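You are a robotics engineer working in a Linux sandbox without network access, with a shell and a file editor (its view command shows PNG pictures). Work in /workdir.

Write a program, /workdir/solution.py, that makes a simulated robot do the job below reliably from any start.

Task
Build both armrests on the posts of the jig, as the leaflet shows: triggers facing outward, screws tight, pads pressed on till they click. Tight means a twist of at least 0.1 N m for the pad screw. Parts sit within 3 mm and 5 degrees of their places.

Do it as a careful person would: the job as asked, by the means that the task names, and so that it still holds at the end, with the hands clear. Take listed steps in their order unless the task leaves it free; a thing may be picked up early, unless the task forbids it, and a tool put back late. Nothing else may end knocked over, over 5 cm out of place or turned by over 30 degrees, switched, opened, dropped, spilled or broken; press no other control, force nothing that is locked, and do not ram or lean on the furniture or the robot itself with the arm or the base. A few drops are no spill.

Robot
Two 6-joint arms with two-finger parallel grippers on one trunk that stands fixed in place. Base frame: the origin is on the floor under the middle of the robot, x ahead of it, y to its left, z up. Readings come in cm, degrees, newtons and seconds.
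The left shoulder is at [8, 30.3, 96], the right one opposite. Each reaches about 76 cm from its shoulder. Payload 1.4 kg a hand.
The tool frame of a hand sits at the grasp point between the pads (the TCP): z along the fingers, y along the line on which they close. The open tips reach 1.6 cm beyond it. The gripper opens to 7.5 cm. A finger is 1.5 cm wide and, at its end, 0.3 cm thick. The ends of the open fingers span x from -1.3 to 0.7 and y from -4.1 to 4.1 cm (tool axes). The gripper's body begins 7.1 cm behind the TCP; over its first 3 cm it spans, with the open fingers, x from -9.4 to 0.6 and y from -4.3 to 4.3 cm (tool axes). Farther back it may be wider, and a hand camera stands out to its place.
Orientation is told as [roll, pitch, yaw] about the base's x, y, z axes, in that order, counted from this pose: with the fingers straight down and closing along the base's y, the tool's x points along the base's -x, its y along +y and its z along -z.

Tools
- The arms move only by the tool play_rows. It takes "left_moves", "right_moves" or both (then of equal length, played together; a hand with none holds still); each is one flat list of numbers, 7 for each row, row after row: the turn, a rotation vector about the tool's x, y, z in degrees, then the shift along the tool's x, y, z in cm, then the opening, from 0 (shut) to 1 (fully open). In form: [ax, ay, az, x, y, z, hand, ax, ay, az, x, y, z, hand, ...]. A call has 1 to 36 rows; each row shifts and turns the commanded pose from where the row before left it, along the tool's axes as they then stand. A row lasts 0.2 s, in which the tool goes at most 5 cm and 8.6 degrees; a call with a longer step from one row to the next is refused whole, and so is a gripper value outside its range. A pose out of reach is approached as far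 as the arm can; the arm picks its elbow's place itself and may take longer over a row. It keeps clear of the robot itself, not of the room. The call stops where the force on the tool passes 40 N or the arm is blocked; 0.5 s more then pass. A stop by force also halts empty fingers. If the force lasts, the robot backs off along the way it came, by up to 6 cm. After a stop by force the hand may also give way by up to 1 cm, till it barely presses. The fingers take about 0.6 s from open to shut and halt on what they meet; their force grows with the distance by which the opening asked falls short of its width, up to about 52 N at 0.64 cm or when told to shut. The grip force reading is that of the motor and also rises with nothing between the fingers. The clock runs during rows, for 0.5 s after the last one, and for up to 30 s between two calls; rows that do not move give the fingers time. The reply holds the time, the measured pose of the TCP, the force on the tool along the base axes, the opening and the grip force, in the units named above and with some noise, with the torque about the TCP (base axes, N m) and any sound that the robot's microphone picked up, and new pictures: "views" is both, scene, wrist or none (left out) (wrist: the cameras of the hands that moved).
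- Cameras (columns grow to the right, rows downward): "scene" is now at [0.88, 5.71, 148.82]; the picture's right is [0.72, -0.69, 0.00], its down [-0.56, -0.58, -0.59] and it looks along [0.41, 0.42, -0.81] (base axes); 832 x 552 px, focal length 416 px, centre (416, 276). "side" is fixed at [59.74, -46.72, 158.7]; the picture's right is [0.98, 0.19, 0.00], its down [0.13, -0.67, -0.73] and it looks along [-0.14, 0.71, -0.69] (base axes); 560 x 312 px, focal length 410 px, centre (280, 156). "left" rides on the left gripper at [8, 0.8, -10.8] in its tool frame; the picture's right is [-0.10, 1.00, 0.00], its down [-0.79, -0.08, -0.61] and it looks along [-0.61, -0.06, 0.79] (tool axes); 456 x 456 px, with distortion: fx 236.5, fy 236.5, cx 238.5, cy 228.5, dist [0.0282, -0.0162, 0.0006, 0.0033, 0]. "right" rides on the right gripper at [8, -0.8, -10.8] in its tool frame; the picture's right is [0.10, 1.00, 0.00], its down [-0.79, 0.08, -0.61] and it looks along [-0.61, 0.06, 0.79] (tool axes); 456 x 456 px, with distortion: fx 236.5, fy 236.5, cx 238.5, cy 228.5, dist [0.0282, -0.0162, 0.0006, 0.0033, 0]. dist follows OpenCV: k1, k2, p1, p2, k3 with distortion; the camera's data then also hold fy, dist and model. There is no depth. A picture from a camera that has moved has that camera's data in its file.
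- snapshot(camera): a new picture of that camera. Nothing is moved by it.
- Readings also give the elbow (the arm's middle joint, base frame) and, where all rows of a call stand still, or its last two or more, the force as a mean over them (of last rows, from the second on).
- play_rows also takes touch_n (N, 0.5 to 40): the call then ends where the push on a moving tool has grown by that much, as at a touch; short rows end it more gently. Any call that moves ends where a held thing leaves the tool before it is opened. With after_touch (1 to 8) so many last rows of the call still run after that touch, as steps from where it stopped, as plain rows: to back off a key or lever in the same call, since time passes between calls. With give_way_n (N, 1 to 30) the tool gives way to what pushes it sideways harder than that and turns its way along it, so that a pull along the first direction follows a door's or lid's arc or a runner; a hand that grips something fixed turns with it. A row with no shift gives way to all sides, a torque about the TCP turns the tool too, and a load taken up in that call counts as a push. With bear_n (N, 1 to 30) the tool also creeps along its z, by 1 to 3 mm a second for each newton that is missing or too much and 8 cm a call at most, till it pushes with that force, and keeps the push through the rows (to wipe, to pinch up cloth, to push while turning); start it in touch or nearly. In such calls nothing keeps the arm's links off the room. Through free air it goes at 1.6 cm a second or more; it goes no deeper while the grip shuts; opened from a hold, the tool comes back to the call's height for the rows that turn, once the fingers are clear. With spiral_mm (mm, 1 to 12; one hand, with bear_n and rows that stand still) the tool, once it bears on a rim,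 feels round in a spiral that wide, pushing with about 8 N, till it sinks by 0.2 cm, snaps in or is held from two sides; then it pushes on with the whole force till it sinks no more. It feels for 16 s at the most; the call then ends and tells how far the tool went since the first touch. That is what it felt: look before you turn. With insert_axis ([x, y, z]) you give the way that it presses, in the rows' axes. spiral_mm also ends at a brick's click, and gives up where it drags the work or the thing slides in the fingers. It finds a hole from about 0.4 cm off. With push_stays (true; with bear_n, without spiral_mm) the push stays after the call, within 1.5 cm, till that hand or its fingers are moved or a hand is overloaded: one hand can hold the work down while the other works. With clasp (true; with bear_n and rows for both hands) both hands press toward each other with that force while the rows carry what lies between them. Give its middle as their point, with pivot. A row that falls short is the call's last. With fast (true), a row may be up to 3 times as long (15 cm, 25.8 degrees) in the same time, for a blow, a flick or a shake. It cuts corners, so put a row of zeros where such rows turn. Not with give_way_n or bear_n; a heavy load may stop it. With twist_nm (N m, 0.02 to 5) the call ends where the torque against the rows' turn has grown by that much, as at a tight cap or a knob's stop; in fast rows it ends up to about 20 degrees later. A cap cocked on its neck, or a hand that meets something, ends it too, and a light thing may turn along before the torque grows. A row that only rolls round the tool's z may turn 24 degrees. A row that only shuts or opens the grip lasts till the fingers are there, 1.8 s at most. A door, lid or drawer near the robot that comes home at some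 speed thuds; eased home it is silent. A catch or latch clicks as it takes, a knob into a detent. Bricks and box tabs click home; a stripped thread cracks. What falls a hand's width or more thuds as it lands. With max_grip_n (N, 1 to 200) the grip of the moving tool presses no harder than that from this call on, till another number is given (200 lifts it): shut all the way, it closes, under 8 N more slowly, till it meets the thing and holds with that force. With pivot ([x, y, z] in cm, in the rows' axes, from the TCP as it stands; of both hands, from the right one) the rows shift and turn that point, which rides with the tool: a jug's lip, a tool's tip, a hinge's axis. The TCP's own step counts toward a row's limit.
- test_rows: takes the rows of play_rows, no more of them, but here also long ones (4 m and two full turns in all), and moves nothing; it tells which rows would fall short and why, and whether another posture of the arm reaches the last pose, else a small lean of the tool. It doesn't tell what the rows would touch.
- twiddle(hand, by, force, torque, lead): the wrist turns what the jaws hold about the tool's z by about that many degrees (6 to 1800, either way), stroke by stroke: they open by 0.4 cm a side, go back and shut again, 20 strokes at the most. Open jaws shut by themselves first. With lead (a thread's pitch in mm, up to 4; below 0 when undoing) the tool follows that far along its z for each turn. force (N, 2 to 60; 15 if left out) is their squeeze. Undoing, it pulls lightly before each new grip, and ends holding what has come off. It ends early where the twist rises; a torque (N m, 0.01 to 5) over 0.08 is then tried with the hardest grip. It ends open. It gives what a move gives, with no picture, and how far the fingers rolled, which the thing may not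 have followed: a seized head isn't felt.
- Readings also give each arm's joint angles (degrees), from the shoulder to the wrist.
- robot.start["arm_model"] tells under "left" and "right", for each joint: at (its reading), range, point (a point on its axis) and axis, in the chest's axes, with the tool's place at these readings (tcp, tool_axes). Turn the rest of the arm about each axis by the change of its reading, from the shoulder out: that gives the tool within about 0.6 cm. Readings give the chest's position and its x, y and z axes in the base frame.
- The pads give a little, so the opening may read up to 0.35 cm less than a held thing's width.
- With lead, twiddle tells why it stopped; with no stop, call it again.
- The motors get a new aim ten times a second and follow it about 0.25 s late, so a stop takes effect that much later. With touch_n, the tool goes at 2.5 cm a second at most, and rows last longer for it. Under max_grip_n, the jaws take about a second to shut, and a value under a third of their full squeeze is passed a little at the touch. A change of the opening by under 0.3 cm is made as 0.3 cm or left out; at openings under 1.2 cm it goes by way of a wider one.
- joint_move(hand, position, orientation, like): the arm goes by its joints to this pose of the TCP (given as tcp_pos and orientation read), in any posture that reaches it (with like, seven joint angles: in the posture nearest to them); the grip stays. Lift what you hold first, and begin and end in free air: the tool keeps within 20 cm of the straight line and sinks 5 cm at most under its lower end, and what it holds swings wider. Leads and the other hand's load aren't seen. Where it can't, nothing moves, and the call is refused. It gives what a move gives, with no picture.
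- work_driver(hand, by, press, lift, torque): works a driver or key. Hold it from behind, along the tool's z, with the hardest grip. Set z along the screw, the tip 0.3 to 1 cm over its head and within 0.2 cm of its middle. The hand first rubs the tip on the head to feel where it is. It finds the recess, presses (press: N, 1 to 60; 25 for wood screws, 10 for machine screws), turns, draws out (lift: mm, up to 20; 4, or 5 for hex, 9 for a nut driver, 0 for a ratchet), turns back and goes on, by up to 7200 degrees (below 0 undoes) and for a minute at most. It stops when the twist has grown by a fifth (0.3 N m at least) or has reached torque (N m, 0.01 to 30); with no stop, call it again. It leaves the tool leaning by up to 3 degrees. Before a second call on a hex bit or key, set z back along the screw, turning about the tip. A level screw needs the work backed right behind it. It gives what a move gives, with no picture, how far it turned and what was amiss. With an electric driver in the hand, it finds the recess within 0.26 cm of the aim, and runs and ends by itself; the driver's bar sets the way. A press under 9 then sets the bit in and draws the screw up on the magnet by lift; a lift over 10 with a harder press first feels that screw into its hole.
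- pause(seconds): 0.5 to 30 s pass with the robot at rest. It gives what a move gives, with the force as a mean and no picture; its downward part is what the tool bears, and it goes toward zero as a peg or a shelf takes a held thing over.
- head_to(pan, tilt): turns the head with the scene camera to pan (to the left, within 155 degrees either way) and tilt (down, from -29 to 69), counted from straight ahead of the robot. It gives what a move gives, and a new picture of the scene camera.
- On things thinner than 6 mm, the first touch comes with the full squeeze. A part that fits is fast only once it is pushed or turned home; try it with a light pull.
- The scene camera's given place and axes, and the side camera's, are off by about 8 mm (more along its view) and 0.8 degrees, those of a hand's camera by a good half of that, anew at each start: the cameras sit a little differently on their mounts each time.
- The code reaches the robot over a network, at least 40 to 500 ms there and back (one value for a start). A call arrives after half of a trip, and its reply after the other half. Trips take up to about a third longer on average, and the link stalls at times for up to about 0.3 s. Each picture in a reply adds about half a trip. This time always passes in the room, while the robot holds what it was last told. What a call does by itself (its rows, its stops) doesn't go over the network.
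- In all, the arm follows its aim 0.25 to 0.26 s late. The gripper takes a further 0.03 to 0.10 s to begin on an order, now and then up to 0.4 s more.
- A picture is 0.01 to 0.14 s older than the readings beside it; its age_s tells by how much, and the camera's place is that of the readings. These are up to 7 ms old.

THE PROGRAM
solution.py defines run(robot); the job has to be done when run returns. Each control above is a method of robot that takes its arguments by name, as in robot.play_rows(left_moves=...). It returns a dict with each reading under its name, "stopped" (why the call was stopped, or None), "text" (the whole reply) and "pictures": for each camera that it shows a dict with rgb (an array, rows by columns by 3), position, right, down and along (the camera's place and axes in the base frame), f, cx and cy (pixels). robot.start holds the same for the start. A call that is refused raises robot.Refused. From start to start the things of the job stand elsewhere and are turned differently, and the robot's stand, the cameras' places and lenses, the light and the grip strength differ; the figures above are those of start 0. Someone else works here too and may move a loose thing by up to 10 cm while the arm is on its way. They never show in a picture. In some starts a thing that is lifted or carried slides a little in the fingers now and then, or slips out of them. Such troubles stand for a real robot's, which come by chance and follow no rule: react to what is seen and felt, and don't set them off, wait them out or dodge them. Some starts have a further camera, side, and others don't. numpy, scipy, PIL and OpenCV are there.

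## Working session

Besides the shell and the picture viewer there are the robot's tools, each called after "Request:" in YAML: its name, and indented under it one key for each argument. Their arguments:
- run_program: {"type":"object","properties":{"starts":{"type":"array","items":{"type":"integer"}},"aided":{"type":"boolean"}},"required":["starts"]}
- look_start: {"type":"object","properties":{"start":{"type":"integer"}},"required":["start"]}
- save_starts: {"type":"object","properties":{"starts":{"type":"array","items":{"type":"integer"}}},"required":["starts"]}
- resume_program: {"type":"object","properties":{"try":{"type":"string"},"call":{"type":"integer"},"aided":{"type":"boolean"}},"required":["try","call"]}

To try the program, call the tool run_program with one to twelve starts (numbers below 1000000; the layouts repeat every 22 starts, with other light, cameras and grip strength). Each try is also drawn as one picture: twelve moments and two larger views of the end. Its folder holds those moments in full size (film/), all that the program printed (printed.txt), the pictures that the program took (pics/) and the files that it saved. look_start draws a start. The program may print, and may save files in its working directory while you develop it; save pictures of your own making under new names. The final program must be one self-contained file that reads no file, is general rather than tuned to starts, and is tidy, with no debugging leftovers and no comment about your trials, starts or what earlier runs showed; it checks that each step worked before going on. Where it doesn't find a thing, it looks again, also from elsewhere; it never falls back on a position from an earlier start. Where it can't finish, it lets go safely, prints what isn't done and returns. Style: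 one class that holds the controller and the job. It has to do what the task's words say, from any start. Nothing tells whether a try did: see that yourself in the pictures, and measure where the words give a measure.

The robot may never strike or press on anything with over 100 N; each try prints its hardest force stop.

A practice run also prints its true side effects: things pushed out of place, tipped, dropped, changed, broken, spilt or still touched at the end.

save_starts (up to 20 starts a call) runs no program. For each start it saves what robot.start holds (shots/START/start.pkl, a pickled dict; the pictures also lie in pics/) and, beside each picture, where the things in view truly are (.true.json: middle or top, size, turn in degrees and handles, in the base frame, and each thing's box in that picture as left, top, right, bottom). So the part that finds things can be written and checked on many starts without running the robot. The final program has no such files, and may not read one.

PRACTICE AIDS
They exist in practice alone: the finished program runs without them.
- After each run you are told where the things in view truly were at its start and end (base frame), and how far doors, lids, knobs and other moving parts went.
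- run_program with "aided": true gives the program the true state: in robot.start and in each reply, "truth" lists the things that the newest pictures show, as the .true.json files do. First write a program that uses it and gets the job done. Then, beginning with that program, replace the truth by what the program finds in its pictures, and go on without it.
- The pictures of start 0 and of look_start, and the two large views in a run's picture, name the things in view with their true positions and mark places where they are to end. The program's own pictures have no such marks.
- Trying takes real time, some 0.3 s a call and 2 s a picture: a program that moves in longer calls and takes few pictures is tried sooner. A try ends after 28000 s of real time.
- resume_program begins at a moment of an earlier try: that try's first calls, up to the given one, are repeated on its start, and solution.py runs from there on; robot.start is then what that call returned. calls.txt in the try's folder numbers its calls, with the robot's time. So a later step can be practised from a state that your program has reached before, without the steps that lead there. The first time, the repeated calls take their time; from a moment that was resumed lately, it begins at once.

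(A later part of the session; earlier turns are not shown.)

```bash
cd /workdir; ls start0 start0/pics v | head -60; cat dv.py lp.py; sed -i "s/offsets = \[shift(1.35, 0, 6.8)\]/offsets = [shift(1.35, 0, 6.85)]/; s/offsets = \[shift(z=7.1)\]/offsets = [shift(z=7.35)]/" src/f_job.py; sed -i "s/weight=0, entry=1.3, aim=0.04/weight=0, entry=1.0, aim=0.04/" src/b1_shapes.py; echo "state='/workdir/runs/029_start14/state_spring0.pkl';kinds=('spring','plate')" > cfg.py; ./nt.sh 029 'settle' 200 | tail -32
```

```text
start0:
pics

start0/pics:
000_left.json
000_left.png
000_right.json
000_right.png
000_scene.json
000_scene.png
000_side.json
000_side.png

v:
a.png
b.png
from devb import *
from vis0 import tile
import sys,pickle,cv2,numpy as np
from vis0 import tile
# lp.py run cols scale x0 x1 y0 y1 idx...   pictures from the log
L=pickle.load(open(f'runs/{sys.argv[1]}/log.pkl','rb'));sc=float(sys.argv[3]);x0,x1,y0,y1=map(int,sys.argv[4:8]);ims=[];lab=[]
for a in sys.argv[8:]:
    i=int(a.rstrip('lrs'))
    for n,p in L[i][2].get('pictures',{}).items():
        if a[-1] in 'lrs' and n[0]!=a[-1]: continue
        ims.append((255*(cv2.resize(p['rgb'][y0:y1,x0:x1,::-1],None,fx=sc,fy=sc,interpolation=cv2.INTER_CUBIC)/255.)**.7).astype(np.uint8));lab.append(f'{i}{n[0]}')
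tile(ims,int(sys.argv[2]),labels=lab)
234 CHECKPOINT held t=535 real=298
238 inspected [132 0.94 62 0.81] [-0.00 -0.06 0.12 -0.66 0.60 0.59]
239 TRUTH trigger [([55.6, -6.3, 85.1], -89.0, 0, {})]
239 CHECKPOINT trigger1 t=540 real=306
241 move spring right 3.72 True [22 30 129 7.12 136 71] [39 51 66 16 96 6.70]
242 pre-grasp 34.00 0.91 [0.01 -0.01 0.00 -0.01 0.00 -0.04] [0.05 0.00 0.02 -0.02 0.02 0.02]
246 gripped [0.05 -0.03 0.06 -0.02 0.09 -0.08] 1.07 21.50
251 measured [22 0.14 17 0.82] [0.01 -0.01 -0.09 0.19 -0.27 -0.15] [0.15 0.14 -0.03 0.09 0.05 -0.43] [0.06 -0.16 0.03 0.07 -0.31 -0.19] [0.10 -0.07 -0.03 -0.57 0.31 -0.79]
258 measured [22 0.55 16 0.94] [0.00 0.03 -0.05 -0.26 -1.16 0.31] [0.02 0.01 0.09 0.06 -0.13 0.18] [-0.04 -0.01 0.04 -0.02 0.02 0.06] [0.00 -0.04 -0.02 -0.04 -0.14 -0.08]
258 hover [-0.06 0.18 1.33] [-0.08 -0.51 -0.05] lag [0.15 -0.07 -0.22 -0.14 -0.00 -0.02]
261 measured [22 0.50 16 0.94] [0.05 0.01 0.05 0.12 0.06 -0.10] [0.02 -0.01 0.01 -0.09 0.01 -0.02] [-0.00 0.01 0.02 0.04 0.01 0.02] [-0.01 -0.01 -0.02 0.01 -0.03 -0.00]
261 hover [0.06 -0.01 1.45] [-0.69 -0.55 0.17] lag [0.06 -0.11 -0.15 -0.00 0.02 -0.01]
262 dipped [0.02 0.04 1.10] [-0.41 -0.34 0.17] lag [0.09 0.16 -0.18 0.00 0.05 -0.07]
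263 lowered [0.00 -0.00 0.28] [-0.11 -0.01 0.10] lag [0.04 0.35 0.03 0.51 -0.02 0.13]
264 lowered [0.01 -0.05 0.32] [-0.19 -0.05 -0.03] lag [0.08 0.35 0.08 0.55 -0.12 0.03]
266 measured [8.00 1.00 4.00 1.00] [0.10 -0.01 0.10 -0.25 0.23 0.36] [-0.00 -0.02 0.04 0.08 0.04 0.20] [-0.01 -0.02 0.01 -0.08 0.10 -0.01] [-0.01 -0.02 0.01 0.06 -0.15 0.10]
266 down [0.02 -0.05 0.15] [0.24 -0.23 -0.39] lag [0.08 0.35 0.08 0.55 -0.12 0.03]
266 CHECKPOINT held t=603 real=384
270 inspected [12 0.67 8.00 0.88] [-0.01 -0.07 -0.20 0.61 -0.04 -0.25]
271 TRUTH spring [([55.7, 9.0, 85.8], 37.0, 0, {})]
271 CHECKPOINT spring0 t=609 real=392
274 y", line 12, in run
    thing,seat=D.mount(kind,[s for p in D.posts if kind not in p.parts for s in D.seats(kind,p)]);seat.post.parts[kind]=thing
               ~~~~~~~^^^^^^^^^^^^^^^^^^^^^^^^^^^^^^^^^^^^^^^^^^^^^^^^^^^^^^^^^^^^^^^^^^^^^^^^^^^
  File "/tmp/SRC.py", line 1496, in mount
    move = self.choose_move(thing, seats)
  File "/tmp/SRC.py", line 1311, in choose_move
    raise Trouble('no grasp brings the %s to its place' % thing.kind)
devb.Trouble: no grasp brings the spring to its place

274 CHECKPOINT fail t=624 real=404
274 END t=624 real=404 cpu=26
```

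View /workdir/start0/pics/000_scene.png

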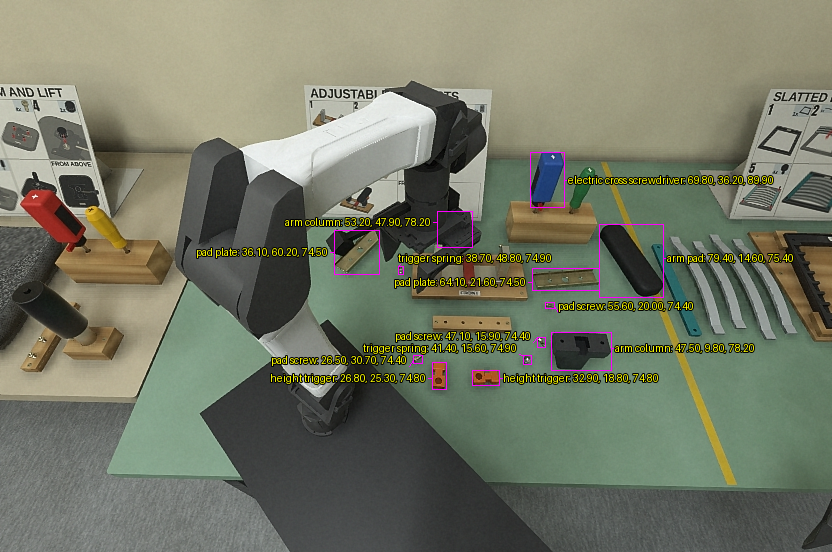

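Request:
resume_program:
  try: "029"
  call: 271
  aided: true

```text
refused: try: one of 021_start14, 022_start14, 022_start5, 023_start14, 023_start5, 024_start14, 024_start5, 025_start14, 026_start14, 027_start14, 028_start14, 029_start14
```

Request:
resume_program:
  try: "029_start14"
  call: 271
  aided: true

```text
start 14: the program ran to its end; ended at 897 s after 131 calls; force stops 0; side effects: none; picture: runs/030_start14/film.png
truly, at the start (base frame, cm): arm column middle [54.2, 31.7, 78.2], turned -125.0 degrees; height trigger middle [42.3, 20.0, 74.8], turned -30.0 degrees; trigger spring middle [31.6, 13.2, 74.9], turned 105.0 degrees; pad plate middle [57.7, 21.4, 74.5], turned -102.0 degrees; arm column middle [57.4, -16.2, 78.2], turned 69.0 degrees; height trigger middle [43.8, -16.8, 74.8], turned 89.0 degrees; trigger spring middle [41.7, -26.1, 74.9], turned -49.0 degrees; pad plate middle [54.7, -25.4, 74.5], turned -86.0 degrees; pad screw middle [66.5, 13.4, 74.4], turned -91.0 degrees; pad screw middle [43.6, 14.0, 74.4], turned 78.0 degrees; arm pad middle [55.8, 49.9, 75.4], turned -115.0 degrees; pad screw middle [38.6, -12.0, 74.4], turned -152.0 degrees; arm pad middle [40.0, -36.8, 75.4], turned 82.0 degrees; short gas lift middle [36.6, 76.5, 84.1], turned -90.0 degrees; edge strip middle [54.1, -44.0, 74.4], turned -90.0 degrees; back slat middle [55.6, -49.0, 75.4], turned 0.0 degrees
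truly, at the end (base frame, cm): arm column middle [55.6, -5.0, 81.7], turned -91.0 degrees; height trigger middle [55.6, -6.4, 85.1], turned -90.0 degrees; trigger spring middle [55.5, -5.1, 85.8], turned 14.0 degrees; pad plate middle [55.7, 9.0, 86.4], turned -89.0 degrees; arm column middle [55.6, 9.0, 81.7], turned 90.0 degrees; height trigger middle [55.6, 10.3, 85.1], turned 91.0 degrees; trigger spring middle [55.6, 9.0, 85.8], turned 34.0 degrees; pad plate middle [55.7, -5.1, 86.4], turned -90.0 degrees; pad screw middle [66.5, 13.4, 74.4], turned -91.0 degrees; arm pad middle [55.8, 49.9, 75.4], turned -115.0 degrees; pad screw middle [52.7, -4.9, 86.5], turned -85.0 degrees; arm pad middle [40.0, -36.8, 75.4], turned 82.0 degrees; electric cross screwdriver middle [70.0, -13.8, 89.9], turned -90.0 degrees; way bar (green end pushed in: it drives in; red: o middle [69.5, -13.8, 84.8], slid to 0.5 (shut -0.5, open 0.5); cross screwdriver middle [70.0, -22.3, 84.1], turned -90.0 degrees; leaflet middle [83.1, 18.0, 87.3], turned -82.0 degrees
truly, parts that move: way bar (green end pushed in: it drives in; red: o slides from -5 (shut) to 5 (open) mm: 5 at the start, 5 to 5 on the way, 5 at the end; electric cross screwdriver shaft turns from 0 (shut) to 360 (open) degrees: 0 at the start, 0 to 0 on the way, 0 at the end
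```

```bash
cd /workdir; ./nt.sh 030 'settle' 200; ls runs/030_start14/*.jpg | wc -l
```

```text
274 move spring right 2.24 True [54 53 78 35 60 -62] [26 45 69 34 87 -2.39]
277 pre-grasp 30.00 1.00 [0.02 0.07 0.01 -0.00 -0.00 -0.09] [0.05 0.05 0.01 -0.03 0.02 0.02]
282 gripped [0.01 0.03 0.02 -0.26 0.36 0.18] 1.05 21.30
287 measured [19 0.42 14 0.64] [-0.11 0.07 -0.03 -1.93 0.70 1.06] [0.07 -0.07 0.05 -0.09 -0.05 0.09] [0.05 0.07 0.19 -0.00 0.17 -0.26] [-0.09 0.00 0.05 0.00 -0.50 -0.02]
291 measured [21 0.33 14 0.93] [0.02 0.03 -0.00 -1.05 -0.35 0.53] [-0.03 0.11 0.02 -0.11 0.05 -0.22] [-0.03 -0.00 -0.01 -0.02 0.04 0.01] [-0.01 0.01 0.00 -0.07 -0.09 0.02]
291 hover [-0.23 0.03 1.45] [-0.08 1.33 0.38] lag [-0.01 -0.07 -0.10 0.03 0.02 -0.00]
294 measured [20 0.40 14 0.86] [0.01 -0.01 -0.02 -0.43 0.05 0.21] [-0.03 -0.01 0.02 0.10 0.00 0.05] [-0.00 -0.01 0.00 -0.01 0.00 -0.01] [-0.00 -0.00 0.01 -0.01 0.06 -0.03]
294 hover [-0.03 0.04 1.44] [-0.23 1.01 0.37] lag [-0.02 -0.01 -0.15 -0.01 0.01 0.03]
295 dipped [0.03 -0.06 1.10] [-0.64 0.79 0.36] lag [0.05 0.52 -0.16 -0.13 0.02 -0.02]
296 dipped [0.03 -0.04 1.04] [-0.62 0.78 0.35] lag [0.02 0.44 -0.24 0.01 -0.02 0.01]
299 measured [19 0.47 13 0.85] [-0.01 -0.04 0.06 3.09 -0.02 -1.84] [0.02 0.03 -0.00 -0.02 0.04 -0.00] [-0.00 0.00 -0.00 0.01 -0.01 -0.00] [-0.00 -0.00 0.00 -0.02 -0.02 -0.10]
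299 hover [0.08 0.11 1.26] [1.47 -2.16 0.34] lag [0.04 -0.18 -0.15 0.01 0.00 0.02]
303 measured [20 0.55 13 0.85] [-0.02 0.01 0.03 1.22 0.30 -0.79] [-0.00 -0.05 0.00 0.06 -0.02 0.15] [-0.01 -0.01 0.00 -0.00 0.02 -0.01] [0.00 -0.00 0.00 0.02 -0.08 0.07]
303 hover [0.05 0.10 1.31] [0.84 -1.52 -0.33] lag [0.01 -0.13 -0.18 0.01 0.02 0.00]
307 measured [19 0.63 14 0.79] [0.01 0.02 -0.02 0.71 -0.60 -0.52] [0.01 0.03 0.00 -0.04 0.01 -0.06] [-0.00 -0.01 -0.00 -0.00 -0.01 -0.01] [0.00 -0.00 -0.00 -0.02 0.03 -0.03]
307 hover [-0.04 -0.00 1.32] [0.96 -0.51 0.08] lag [-0.05 -0.12 -0.17 -0.01 0.00 -0.01]
311 measured [19 0.74 14 0.86] [-0.01 0.02 0.01 0.18 -0.10 -0.27] [0.01 -0.05 -0.02 0.10 0.02 -0.08] [0.00 0.01 0.00 -0.02 -0.00 -0.01] [-0.00 0.00 -0.00 0.00 0.03 0.03]
311 hover [0.04 0.08 1.35] [1.35 -0.93 -0.20] lag [-0.04 -0.13 -0.14 -0.01 -0.02 0.01]
315 measured [19 0.53 14 0.64] [-0.00 0.00 -0.01 0.52 0.03 -0.32] [-0.02 -0.01 -0.01 -0.02 -0.05 0.05] [-0.00 -0.00 -0.00 0.02 0.02 0.03] [-0.00 -0.00 0.00 0.01 -0.05 -0.01]
315 hover [-0.02 0.11 1.52] [0.76 -0.32 -0.11] lag [0.05 -0.08 0.08 -0.01 0.03 0.00]
316 dipped [0.12 -0.10 0.44] [-0.32 -0.92 -0.14] lag [-0.02 -0.17 0.01 -0.06 -0.04 0.02]
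317 lowered [0.15 -0.11 0.08] [-0.14 -0.34 -0.17] lag [-0.01 0.28 -0.20 0.23 -0.27 -0.02]
318 lowered [0.14 -0.11 0.10] [-0.16 -0.37 0.02] lag [-0.02 0.23 -0.04 0.08 -0.18 0.15]
320 measured [5.00 0.60 2.00 1.00] [0.25 -0.02 0.34 0.30 1.55 -0.13] [-0.02 0.01 0.01 -0.01 0.06 -0.00] [-0.02 0.01 0.00 -0.02 0.02 -0.07] [0.05 -0.07 0.00 -0.06 -0.14 0.20]
320 down [0.12 -0.10 -0.32] [-1.34 -1.30 -0.14] lag [-0.02 0.23 -0.04 0.08 -0.18 0.15]
320 CHECKPOINT held t=711 real=111
324 inspected [14 0.93 11 0.73] [0.07 -0.08 -0.15 -1.81 1.64 -0.36]
325 TRUTH spring [([55.5, -5.1, 85.8], 15.0, 0, {})]
325 CHECKPOINT spring1 t=717 real=117
329 move plate right 2.43 True [4.92 40 109 -0.57 90 1.89] [31 44 70 38 105 27]
330 pre-grasp 173.00 0.97 [0.01 0.04 0.01 -0.07 -0.08 -0.12] [0.08 -0.04 0.05 -0.14 -0.00 0.01]
334 gripped [0.12 -0.01 0.06 -0.24 0.12 0.04] 3.93 39.60
339 measured [149 0.82 237 0.91] [0.03 0.02 -0.01 -0.06 0.49 0.06] [0.05 0.19 0.18 -0.23 -0.39 -0.23] [0.01 -0.02 0.40 -0.23 0.38 -0.45] [0.04 0.01 -0.01 -0.34 0.09 -0.25]
343 measured [147 0.98 226 0.90] [-0.05 0.00 0.04 0.21 -0.75 -0.00] [-0.01 -0.26 -0.02 0.07 0.60 0.18] [0.05 0.08 -0.05 0.23 -0.07 0.19] [-0.01 -0.03 -0.01 0.35 0.07 0.04]
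343 hover [0.22 0.22 1.21] [0.04 0.20 -0.39] lag [-0.01 -0.27 -0.16 -0.32 0.08 -0.00]
347 measured [147 0.97 230 0.92] [0.00 0.00 -0.00 0.28 0.02 -0.17] [0.04 0.07 -0.02 -0.04 0.01 0.04] [0.00 0.01 -0.02 0.05 0.02 0.06] [0.00 -0.01 0.00 0.09 -0.06 -0.03]
347 hover [-0.14 -0.02 1.12] [0.88 -0.50 0.26] lag [0.07 -0.25 -0.18 -0.35 0.14 -0.01]
350 measured [147 0.95 228 0.87] [-0.00 -0.00 -0.00 -0.11 0.02 0.10] [0.00 -0.00 -0.02 -0.01 -0.09 -0.11] [0.01 0.01 -0.01 0.04 -0.00 0.02] [0.00 -0.00 -0.00 -0.05 -0.02 -0.09]
350 hover [-0.03 0.08 1.18] [0.45 -0.30 0.29] lag [0.04 -0.26 -0.17 -0.33 0.10 0.02]
351 dipped [0.08 -0.09 0.46] [1.27 0.20 0.28] lag [0.04 -0.09 -0.13 -0.55 0.10 -0.01]
352 lowered [0.14 0.19 -0.02] [-0.16 -0.20 -0.26] lag [0.30 0.01 0.22 -0.12 0.10 -0.05]
353 lowered [0.14 0.19 -0.01] [-0.22 -0.09 -0.19] lag [0.22 0.05 0.22 -0.11 0.00 0.04]
355 measured [142 0.96 225 0.93] [0.00 0.00 -0.01 0.17 -0.08 -0.10] [0.02 0.09 -0.05 -0.06 -0.03 -0.08] [-0.01 -0.01 -0.00 0.01 -0.04 0.03] [-0.03 0.05 0.02 0.02 0.30 -0.39]
355 down [0.06 0.10 0.02] [-0.31 0.39 0.29] lag [0.22 0.05 0.22 -0.11 0.00 0.04]
355 CHECKPOINT held t=792 real=173
359 inspected [173 0.96 254 0.96] [-0.04 -0.10 0.01 -0.24 0.35 0.34]
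360 TRUTH plate [([55.7, -5.1, 86.4], -90.0, 0, {})]
360 CHECKPOINT plate0 t=798 real=178
364 move plate left 2.18 True [9.21 49 90 14 88 -2.81] [26 43 70 42 101 24]
365 pre-grasp 259.00 0.97 [0.01 -0.15 0.00 0.05 -0.10 -0.01] [0.03 0.13 -0.18 0.12 -0.20 -0.14]
371 gripped [0.05 -0.03 0.05 0.39 -0.17 -0.09] 3.94 40.60
376 measured [160 0.94 197 0.82] [-0.04 -0.10 -0.12 -0.20 -0.55 0.02] [0.03 -0.10 0.07 0.38 0.02 0.15] [0.09 -0.01 0.09 -0.14 0.17 0.13] [0.01 -0.02 -0.03 0.13 0.46 -0.26]
381 measured [159 0.94 190 0.80] [0.01 -0.00 -0.01 0.10 -0.01 -0.10] [-0.11 0.28 0.04 -0.28 -0.01 -0.19] [0.01 -0.01 -0.00 -0.02 -0.06 -0.04] [-0.03 0.01 0.00 -0.16 -0.25 0.29]
381 hover [0.26 -0.27 1.34] [0.15 0.80 -0.21] lag [0.04 -0.22 -0.07 -0.27 0.08 0.02]
386 measured [160 0.91 191 0.83] [-0.02 -0.01 0.03 -0.16 -0.06 0.03] [0.08 -0.09 -0.02 0.17 0.02 0.03] [-0.01 -0.00 0.00 0.05 -0.04 0.02] [0.03 -0.00 -0.00 0.09 0.03 0.36]
386 hover [-0.15 0.04 1.12] [0.06 0.43 -0.67] lag [0.04 -0.24 -0.10 -0.32 0.07 0.01]
392 measured [160 0.92 188 0.84] [0.01 0.01 -0.01 0.27 0.07 -0.10] [-0.01 -0.01 0.02 0.05 0.01 0.09] [-0.00 0.00 0.01 0.03 -0.06 -0.02] [-0.00 -0.01 -0.01 -0.03 -0.11 -0.08]
392 hover [0.01 -0.11 1.21] [-0.25 0.51 0.02] lag [0.03 -0.22 -0.02 -0.31 0.04 -0.01]
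393 dipped [0.09 0.02 0.40] [0.56 0.09 0.03] lag [0.02 -0.15 -0.04 -0.31 0.02 -0.02]
394 lowered [-0.02 -0.11 0.05] [-0.31 0.03 0.04] lag [-0.00 0.09 0.22 -0.13 -0.11 0.00]
395 lowered [0.03 -0.11 0.04] [-0.32 -0.10 0.07] lag [0.06 0.14 0.20 -0.16 -0.25 0.13]
397 measured [160 0.89 188 0.83] [-0.01 -0.00 0.01 0.16 -0.05 -0.03] [-0.03 -0.02 -0.03 -0.07 -0.03 0.02] [0.01 -0.01 -0.00 0.00 -0.03 -0.01] [-0.01 -0.02 0.05 0.12 0.07 -0.12]
397 down [0.01 -0.11 0.03] [-0.52 -0.08 0.16] lag [0.06 0.14 0.20 -0.16 -0.25 0.13]
397 CHECKPOINT held t=891 real=238
401 inspected [223 0.91 221 0.76] [0.03 -0.13 0.03 -0.57 -1.43 0.23]
402 TRUTH plate [([55.7, 9.0, 86.4], -89.0, 0, {})]
402 CHECKPOINT plate1 t=896 real=246
402 END t=896 real=246 cpu=31
50
```

```bash
cd /workdir; python3 ov.py 030 4 350 355 359 392 397 401; cp v/a.png v/b.png
```

```text
(no output)
```

View /workdir/v/b.png

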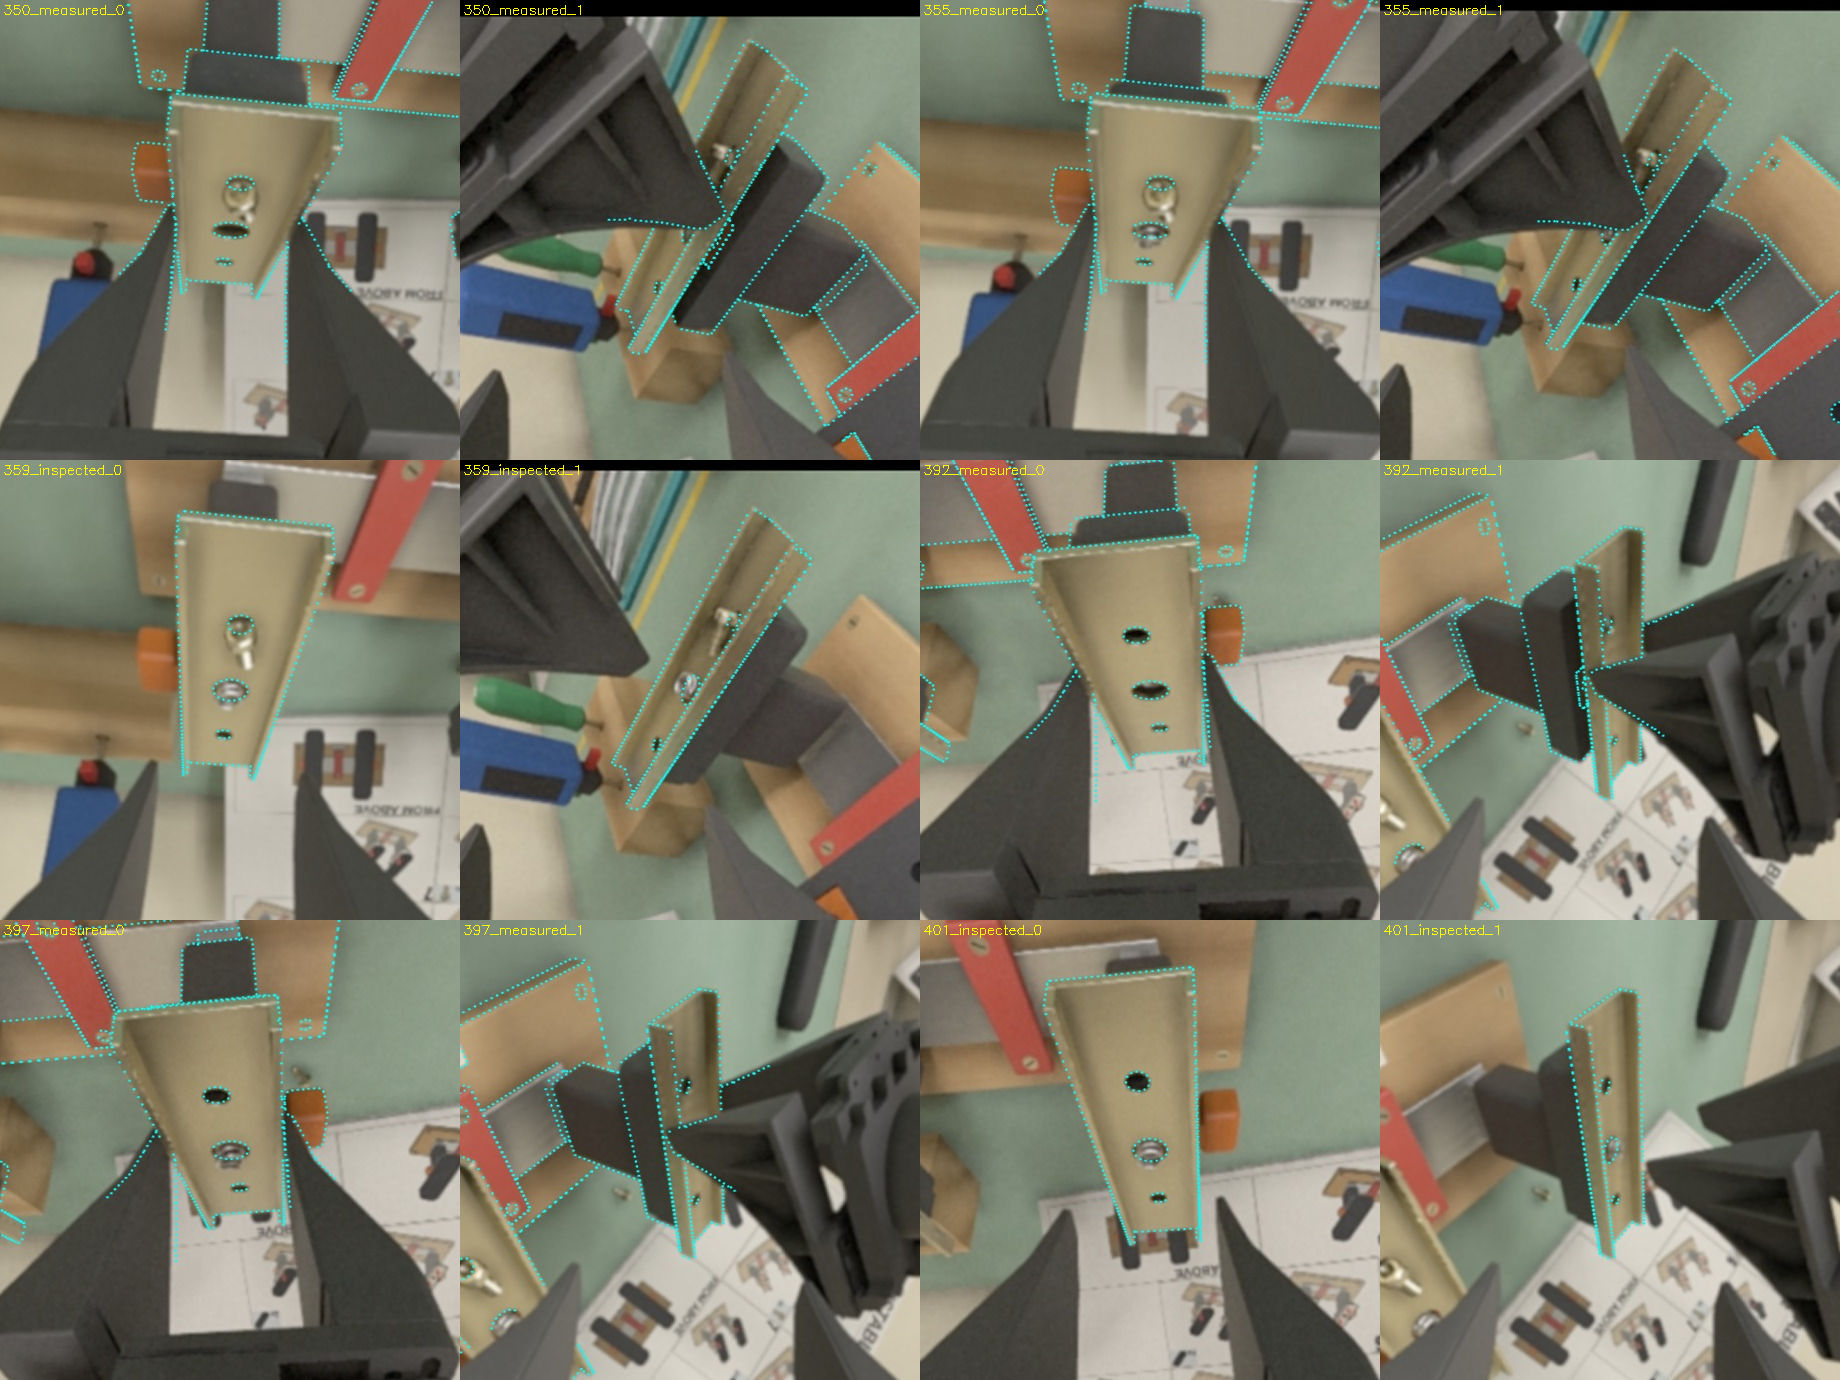

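```bash
cd /workdir; cat > x5.py <<'E'
from devb import *
import cfg
def run(robot):
    D=Dev(robot,cfg.state)
    try:
        post=D.posts[0]
        for k,hole in enumerate((-3.6,3.6)):
            post.hole=hole
            thing,seat=D.mount('screw',D.seats('screw',post));post.parts['screw',hole]=thing
            D.tell('screw',thing.pose[:3,3],'left');D.checkpoint('screw'+str(k))
    except Exception: D.note(traceback.format_exc()[-500:]);D.checkpoint('fail')
    finally: D.save()
E
echo "state='/workdir/runs/030_start14/state_plate1.pkl'" > cfg.py
cat > t41.py <<'E'
from dv import *
class R: start={}
D=Dev(R,'runs/030_start14/state_plate1.pkl')
print([(t.kind,fmt(t.pose[:3,3]),t.loose,round(getattr(t,'score',0),2)) for t in D.things])
post=D.posts[0]
for hole in (-3.6,3.6):
    post.hole=hole;S=D.seats('screw',post);print(apply(S[0].host.pose@S[0].offset,[0,0,0]))
    for t in D.loose('screw'):
        t0=time.time()
        try:
            m=D.choose_move(t,S);print(fmt(t.pose[:3,3]),m.arm.name,fmt(m.cost),m.seat is not None,fmt(inverse(m.arm,t.pose@m.grasp)),fmt(inverse(m.arm,m.target@m.grasp)),'tilts',fmt(np.degrees(np.arccos(-(t.pose@m.grasp)[2,2]))),fmt(np.degrees(np.arccos(-(m.target@m.grasp)[2,2]))),fmt(time.time()-t0))
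        except Trouble as e: print(e)
E
python3 t41.py
```

```text
[('jig', '[54 1.26 74]', False, 0), ('block', '[54 1.26 74]', False, 0), ('driver', '[69 -15 75]', False, 0), ('holder', '[69 -15 74]', False, 0), ('pad', '[54 49 74]', True, 0.71), ('pad', '[39 -38 74]', True, 0.67), ('column', '[54 -5.54 78]', False, 0.8), ('column', '[54 8.27 77]', False, 0.58), ('plate', '[55 -5.82 86]', False, 0.79), ('trigger', '[54 -7.19 84]', False, 0.71), ('trigger', '[54 9.63 84]', False, 0.76), ('screw', '[42 13 74]', True, 0.65), ('screw', '[38 -13 74]', True, 0.3), ('screw', '[66 13 74]', True, 0.65), ('spring', '[54 -5.80 85]', False, 0.75), ('spring', '[54 8.22 84]', False, 0.72), ('spring', '[76 -4.16 74]', True, 0.33), ('spring', '[70 36 74]', True, 0.33), ('spring', '[67 -50 74]', True, 0.29), ('spring', '[42 -50 74]', True, 0.29), ('plate', '[55 8.33 86]', False, 0.75), ('spring', '[62 -51 74]', True, 0.25)]
[58.05  8.34 86.01]
[42 13 74] left 4.06 True [44 42 121 4.51 124 -111] [24 42 78 18 99 11] tilts 36.00 41.86 0.25
[38 -13 74] right 3.68 True [37 60 73 63 98 -30] [42 56 65 3.89 117 18] tilts 18.00 59.79 0.26
no grasp brings the screw to its place
[50.85  8.25 86.03]
[42 13 74] left 3.80 True [32 36 114 13 118 56] [6.88 50 77 46 45 100] tilts 33.00 45.20 0.26
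[38 -13 74] right 3.28 True [38 63 68 68 100 -29] [35 43 88 -4.80 69 -14] tilts 21.00 56.74 0.27
no grasp brings the screw to its place
```

Request:
resume_program:
  try: "030_start14"
  call: 402
  aided: true

```text
start 14: the program ran to its end; ended at 911 s after 2 calls; force stops 0; side effects: none; picture: runs/031_start14/film.png
truly, at the start (base frame, cm): arm column middle [54.2, 31.7, 78.2], turned -125.0 degrees; height trigger middle [42.3, 20.0, 74.8], turned -30.0 degrees; trigger spring middle [31.6, 13.2, 74.9], turned 105.0 degrees; pad plate middle [57.7, 21.4, 74.5], turned -102.0 degrees; arm column middle [57.4, -16.2, 78.2], turned 69.0 degrees; height trigger middle [43.8, -16.8, 74.8], turned 89.0 degrees; trigger spring middle [41.7, -26.1, 74.9], turned -49.0 degrees; pad plate middle [54.7, -25.4, 74.5], turned -86.0 degrees; pad screw middle [66.5, 13.4, 74.4], turned -91.0 degrees; pad screw middle [43.6, 14.0, 74.4], turned 78.0 degrees; arm pad middle [55.8, 49.9, 75.4], turned -115.0 degrees; pad screw middle [38.6, -12.0, 74.4], turned -152.0 degrees; arm pad middle [40.0, -36.8, 75.4], turned 82.0 degrees; short gas lift middle [36.6, 76.5, 84.1], turned -90.0 degrees; edge strip middle [54.1, -44.0, 74.4], turned -90.0 degrees; back slat middle [55.6, -49.0, 75.4], turned 0.0 degrees
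truly, at the end (base frame, cm): arm column middle [55.6, -5.0, 81.7], turned -91.0 degrees; height trigger middle [55.6, -6.4, 85.1], turned -90.0 degrees; pad plate middle [55.7, 9.0, 86.4], turned -89.0 degrees; arm column middle [55.6, 9.0, 81.7], turned 90.0 degrees; height trigger middle [55.6, 10.3, 85.1], turned 91.0 degrees; pad plate middle [55.7, -5.1, 86.4], turned -90.0 degrees; pad screw middle [66.5, 13.4, 74.4], turned -91.0 degrees; arm pad middle [55.8, 49.9, 75.4], turned -115.0 degrees; arm pad middle [40.0, -36.8, 75.4], turned 82.0 degrees; leaflet middle [83.1, 18.0, 87.3], turned -82.0 degrees; electric cross screwdriver middle [70.0, -13.8, 89.9], turned -90.0 degrees; cross screwdriver middle [70.0, -22.3, 84.1], turned -90.0 degrees
truly, parts that move: way bar (green end pushed in: it drives in; red: o slides from -5 (shut) to 5 (open) mm: 5 at the start, 5 to 5 on the way, 5 at the end; electric cross screwdriver shaft turns from 0 (shut) to 360 (open) degrees: 0 at the start, 0 to 0 on the way, 0 at the end
```

```bash
cd /workdir; ./nt.sh 031 'settle' 200
```

```text
404 Traceback (most recent call last):
  File "/workdir/x5.py", line 9, in run
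    thing,seat=D.mount('screw',D.seats('screw',post));post.parts['screw',hole]=thing
               ~~~~~~~^^^^^^^^^^^^^^^^^^^^^^^^^^^^^^^
  File "/tmp/SRC.py", line 1496, in mount
    move = self.choose_move(thing, seats)
  File "/tmp/SRC.py", line 1311, in choose_move
    raise Trouble('no grasp brings the %s to its place' % thing.kind)
devb.Trouble: no grasp brings the screw to its place

404 CHECKPOINT fail t=911 real=18
404 END t=911 real=18 cpu=9
```

```bash
cd /workdir; sed -i "s/        post=D.posts\[0\]/        post=D.posts[0];[setattr(t,'score',0) for t in D.loose('screw') if t.pose[0,3]>60]/" x5.py; cat x5.py | head -8
```

```text
from devb import *
import cfg
def run(robot):
    D=Dev(robot,cfg.state)
    try:
        post=D.posts[0];[setattr(t,'score',0) for t in D.loose('screw') if t.pose[0,3]>60]
        for k,hole in enumerate((-3.6,3.6)):
            post.hole=hole
```

Request:
resume_program:
  try: "030_start14"
  call: 402
  aided: true

```text
start 14: the program ran to its end; ended at 1056 s after 73 calls; force stops 0; side effects: ar screw1 is still touched; picture: runs/032_start14/film.png
truly, at the start (base frame, cm): arm column middle [54.2, 31.7, 78.2], turned -125.0 degrees; height trigger middle [42.3, 20.0, 74.8], turned -30.0 degrees; trigger spring middle [31.6, 13.2, 74.9], turned 105.0 degrees; pad plate middle [57.7, 21.4, 74.5], turned -102.0 degrees; arm column middle [57.4, -16.2, 78.2], turned 69.0 degrees; height trigger middle [43.8, -16.8, 74.8], turned 89.0 degrees; trigger spring middle [41.7, -26.1, 74.9], turned -49.0 degrees; pad plate middle [54.7, -25.4, 74.5], turned -86.0 degrees; pad screw middle [66.5, 13.4, 74.4], turned -91.0 degrees; pad screw middle [43.6, 14.0, 74.4], turned 78.0 degrees; arm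 pad middle [55.8, 49.9, 75.4], turned -115.0 degrees; pad screw middle [38.6, -12.0, 74.4], turned -152.0 degrees; arm pad middle [40.0, -36.8, 75.4], turned 82.0 degrees; short gas lift middle [36.6, 76.5, 84.1], turned -90.0 degrees; edge strip middle [54.1, -44.0, 74.4], turned -90.0 degrees; back slat middle [55.6, -49.0, 75.4], turned 0.0 degrees
truly, at the end (base frame, cm): arm column middle [55.6, -5.0, 81.7], turned -91.0 degrees; height trigger middle [55.6, -6.4, 85.1], turned -90.0 degrees; trigger spring middle [55.5, -5.1, 85.8], turned 14.0 degrees; pad plate middle [55.7, 9.0, 86.4], turned -89.0 degrees; arm column middle [55.6, 9.0, 81.7], turned 90.0 degrees; height trigger middle [55.6, 10.3, 85.1], turned 90.0 degrees; trigger spring middle [55.6, 9.0, 85.8], turned 34.0 degrees; pad plate middle [55.7, -5.1, 86.4], turned -90.0 degrees; pad screw middle [66.5, 13.4, 74.4], turned -91.0 degrees; pad screw middle [59.3, 9.0, 87.8], turned -175.0 degrees; arm pad middle [55.8, 49.9, 75.4], turned -115.0 degrees; pad screw middle [52.7, -4.9, 86.5], turned -85.0 degrees; arm pad middle [40.0, -36.8, 75.4], turned 82.0 degrees; electric cross screwdriver middle [70.0, -13.8, 89.9], turned -90.0 degrees; way bar (green end pushed in: it drives in; red: o middle [69.5, -13.8, 84.8], slid to 0.5 (shut -0.5, open 0.5); leaflet middle [83.1, 18.0, 87.3], turned -82.0 degrees
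truly, parts that move: way bar (green end pushed in: it drives in; red: o slides from -5 (shut) to 5 (open) mm: 5 at the start, 5 to 5 on the way, 5 at the end
```

```bash
cd /workdir; ./nt.sh 032 'settle' 200
```

```text
404 move screw left 6.37 False [16 62 67 63 80 40] [-18 26 137 25 77 55]
405 pre-grasp 19.00 0.89 [0.08 0.08 0.00 -0.00 0.00 1.18] [0.08 -0.04 0.05 0.02 0.03 0.02]
410 gripped [0.01 -0.00 -0.04 -0.03 0.49 0.01] 0.95 28.30
418 move screw left 3.09 True [38 35 140 22 122 -61] [24 42 78 18 99 11]
419 pre-grasp 18.00 0.94 [-0.12 0.06 -0.00 -0.00 0.00 0.01] [-0.03 0.14 -0.02 -0.05 -0.01 -0.02]
425 gripped [0.04 -0.07 0.05 0.47 -0.25 -0.11] 0.95 27.70
430 measured [21 0.71 11 0.73] [-0.11 -0.08 0.03 1.33 1.06 -0.37] [-0.04 0.20 0.07 0.05 -0.17 -0.15] [0.10 0.03 0.08 -0.01 -0.34 0.41] [-0.02 0.00 0.03 -0.13 -0.15 -0.25]
434 measured [21 0.52 9.00 0.44] [0.05 -0.03 -0.07 0.60 -0.02 -0.14] [-0.04 -0.17 0.07 0.27 0.01 0.17] [0.00 0.00 0.03 0.02 -0.02 0.00] [-0.00 -0.00 -0.01 -0.01 -0.16 -0.18]
434 hover [-0.21 -0.03 1.97] [-1.20 0.03 -0.75] lag [0.02 -0.04 -0.05 0.01 -0.02 0.02]
437 measured [20 0.65 8.00 0.38] [0.00 0.00 -0.01 -0.44 -1.08 0.20] [0.07 0.03 -0.03 -0.08 -0.00 0.03] [0.02 -0.01 0.00 0.01 -0.03 0.03] [0.01 -0.00 -0.02 0.05 0.06 0.00]
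437 hover [-0.05 -0.05 2.02] [-0.27 -1.23 -0.29] lag [0.07 -0.07 0.00 0.01 0.02 -0.02]
438 dipped [-0.01 -0.01 1.43] [-0.11 -0.67 -0.27] lag [0.10 0.32 0.10 0.02 -0.01 -0.11]
439 dipped [-0.02 0.02 1.40] [-0.03 -0.64 -0.26] lag [-0.04 0.38 0.09 -0.00 -0.10 -0.09]
443 measured [20 0.55 8.00 0.62] [-0.00 -0.01 -0.02 -0.16 0.56 0.14] [0.00 0.03 0.06 0.03 0.05 -0.04] [-0.03 -0.01 0.00 0.01 0.01 -0.07] [0.02 -0.00 -0.01 -0.01 -0.03 -0.01]
443 hover [-0.01 -0.02 1.72] [0.10 0.16 -0.01] lag [0.02 0.02 -0.06 0.04 0.01 -0.00]
444 dipped [0.01 0.02 1.37] [0.18 0.52 -0.01] lag [0.06 0.30 0.01 0.00 0.03 0.02]
445 dipped [0.00 0.01 1.37] [0.19 0.53 -0.01] lag [0.02 0.28 0.12 -0.06 0.03 0.00]
449 measured [20 0.55 7.00 0.71] [-0.01 0.02 0.01 -0.26 0.18 0.01] [-0.00 -0.02 -0.02 0.07 -0.04 -0.03] [0.01 0.02 0.01 -0.01 -0.03 0.11] [0.00 -0.00 -0.01 0.01 0.02 -0.06]
449 hover [0.04 -0.01 1.82] [0.42 0.81 0.43] lag [-0.00 -0.37 0.00 -0.03 -0.00 -0.01]
450 dipped [0.04 0.01 1.42] [0.48 1.13 0.46] lag [-0.01 0.34 0.03 0.07 -0.00 -0.06]
451 dipped [0.02 -0.01 1.39] [0.44 1.14 0.46] lag [0.15 0.32 0.09 0.07 0.05 -0.08]
456 measured [20 0.55 9.00 0.67] [0.00 -0.01 0.00 0.12 -0.45 0.00] [-0.02 -0.01 0.00 0.10 -0.04 0.12] [-0.01 -0.01 -0.00 0.03 -0.02 -0.04] [0.01 -0.00 0.00 0.00 -0.04 -0.08]
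456 hover [-0.13 0.02 1.57] [0.09 0.21 -0.23] lag [-0.05 -0.05 -0.14 0.04 0.02 0.03]
460 measured [20 0.60 7.00 0.71] [0.02 0.00 -0.03 -0.18 -0.50 0.11] [0.04 0.00 0.02 0.10 0.07 0.03] [-0.01 -0.01 0.02 -0.04 0.01 -0.01] [0.00 0.00 -0.00 0.00 0.00 -0.06]
460 hover [-0.06 0.05 1.56] [0.32 -0.21 0.00] lag [-0.04 -0.07 -0.11 0.01 0.01 0.01]
461 dipped [-0.06 0.12 1.37] [0.35 0.02 -0.04] lag [-0.06 0.37 -0.16 -0.02 0.05 0.02]
462 dipped [-0.08 0.11 1.36] [0.32 0.03 -0.09] lag [-0.02 0.31 -0.12 -0.02 0.10 0.04]
469 measured [20 0.60 8.00 0.62] [-0.03 -0.00 0.03 -0.16 -0.08 0.04] [-0.03 0.03 -0.03 -0.13 -0.10 -0.14] [0.00 -0.03 0.01 0.01 0.01 -0.01] [-0.00 -0.01 0.00 -0.02 0.11 -0.10]
469 hover [0.04 -0.20 1.92] [0.94 -1.05 0.74] lag [-0.06 0.01 -0.14 -0.00 -0.03 -0.10]
472 measured [20 0.65 7.00 0.71] [-0.01 -0.01 -0.01 -0.08 0.30 0.07] [0.01 0.02 0.00 0.06 0.02 0.09] [-0.00 0.01 -0.00 -0.00 -0.00 -0.00] [-0.01 0.00 0.00 -0.01 -0.01 0.09]
472 hover [0.02 -0.10 1.88] [1.08 -0.49 0.11] lag [-0.04 -0.00 -0.12 -0.02 -0.00 0.03]
473 dipped [0.02 -0.09 1.43] [1.17 -0.15 0.11] lag [-0.11 0.35 -0.11 0.13 -0.02 0.01]
474 dipped [0.01 -0.13 1.44] [1.15 -0.24 0.11] lag [-0.06 0.38 -0.11 0.23 -0.00 0.04]
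475 Traceback (most recent call last):
  File "/workdir/x5.py", line 9, in run
    thing,seat=D.mount('screw',D.seats('screw',post));post.parts['screw',hole]=thing
               ~~~~~~~^^^^^^^^^^^^^^^^^^^^^^^^^^^^^^^
  File "/tmp/SRC.py", line 1502, in mount
    self.insert(move.arm, move)
    ~~~~~~~~~~~^^^^^^^^^^^^^^^^
  File "/tmp/SRC.py", line 1465, in insert
    raise Trouble('the %s does not go in' % arm.held.kind)
devb.Trouble: the screw does not go in

475 CHECKPOINT fail t=1056 real=208
475 END t=1056 real=208 cpu=20
```

```bash
cd /workdir; python3 ov.py 032 4 419 430 437 443 449 460; cp v/a.png v/b.png
```

```text
(no output)
```

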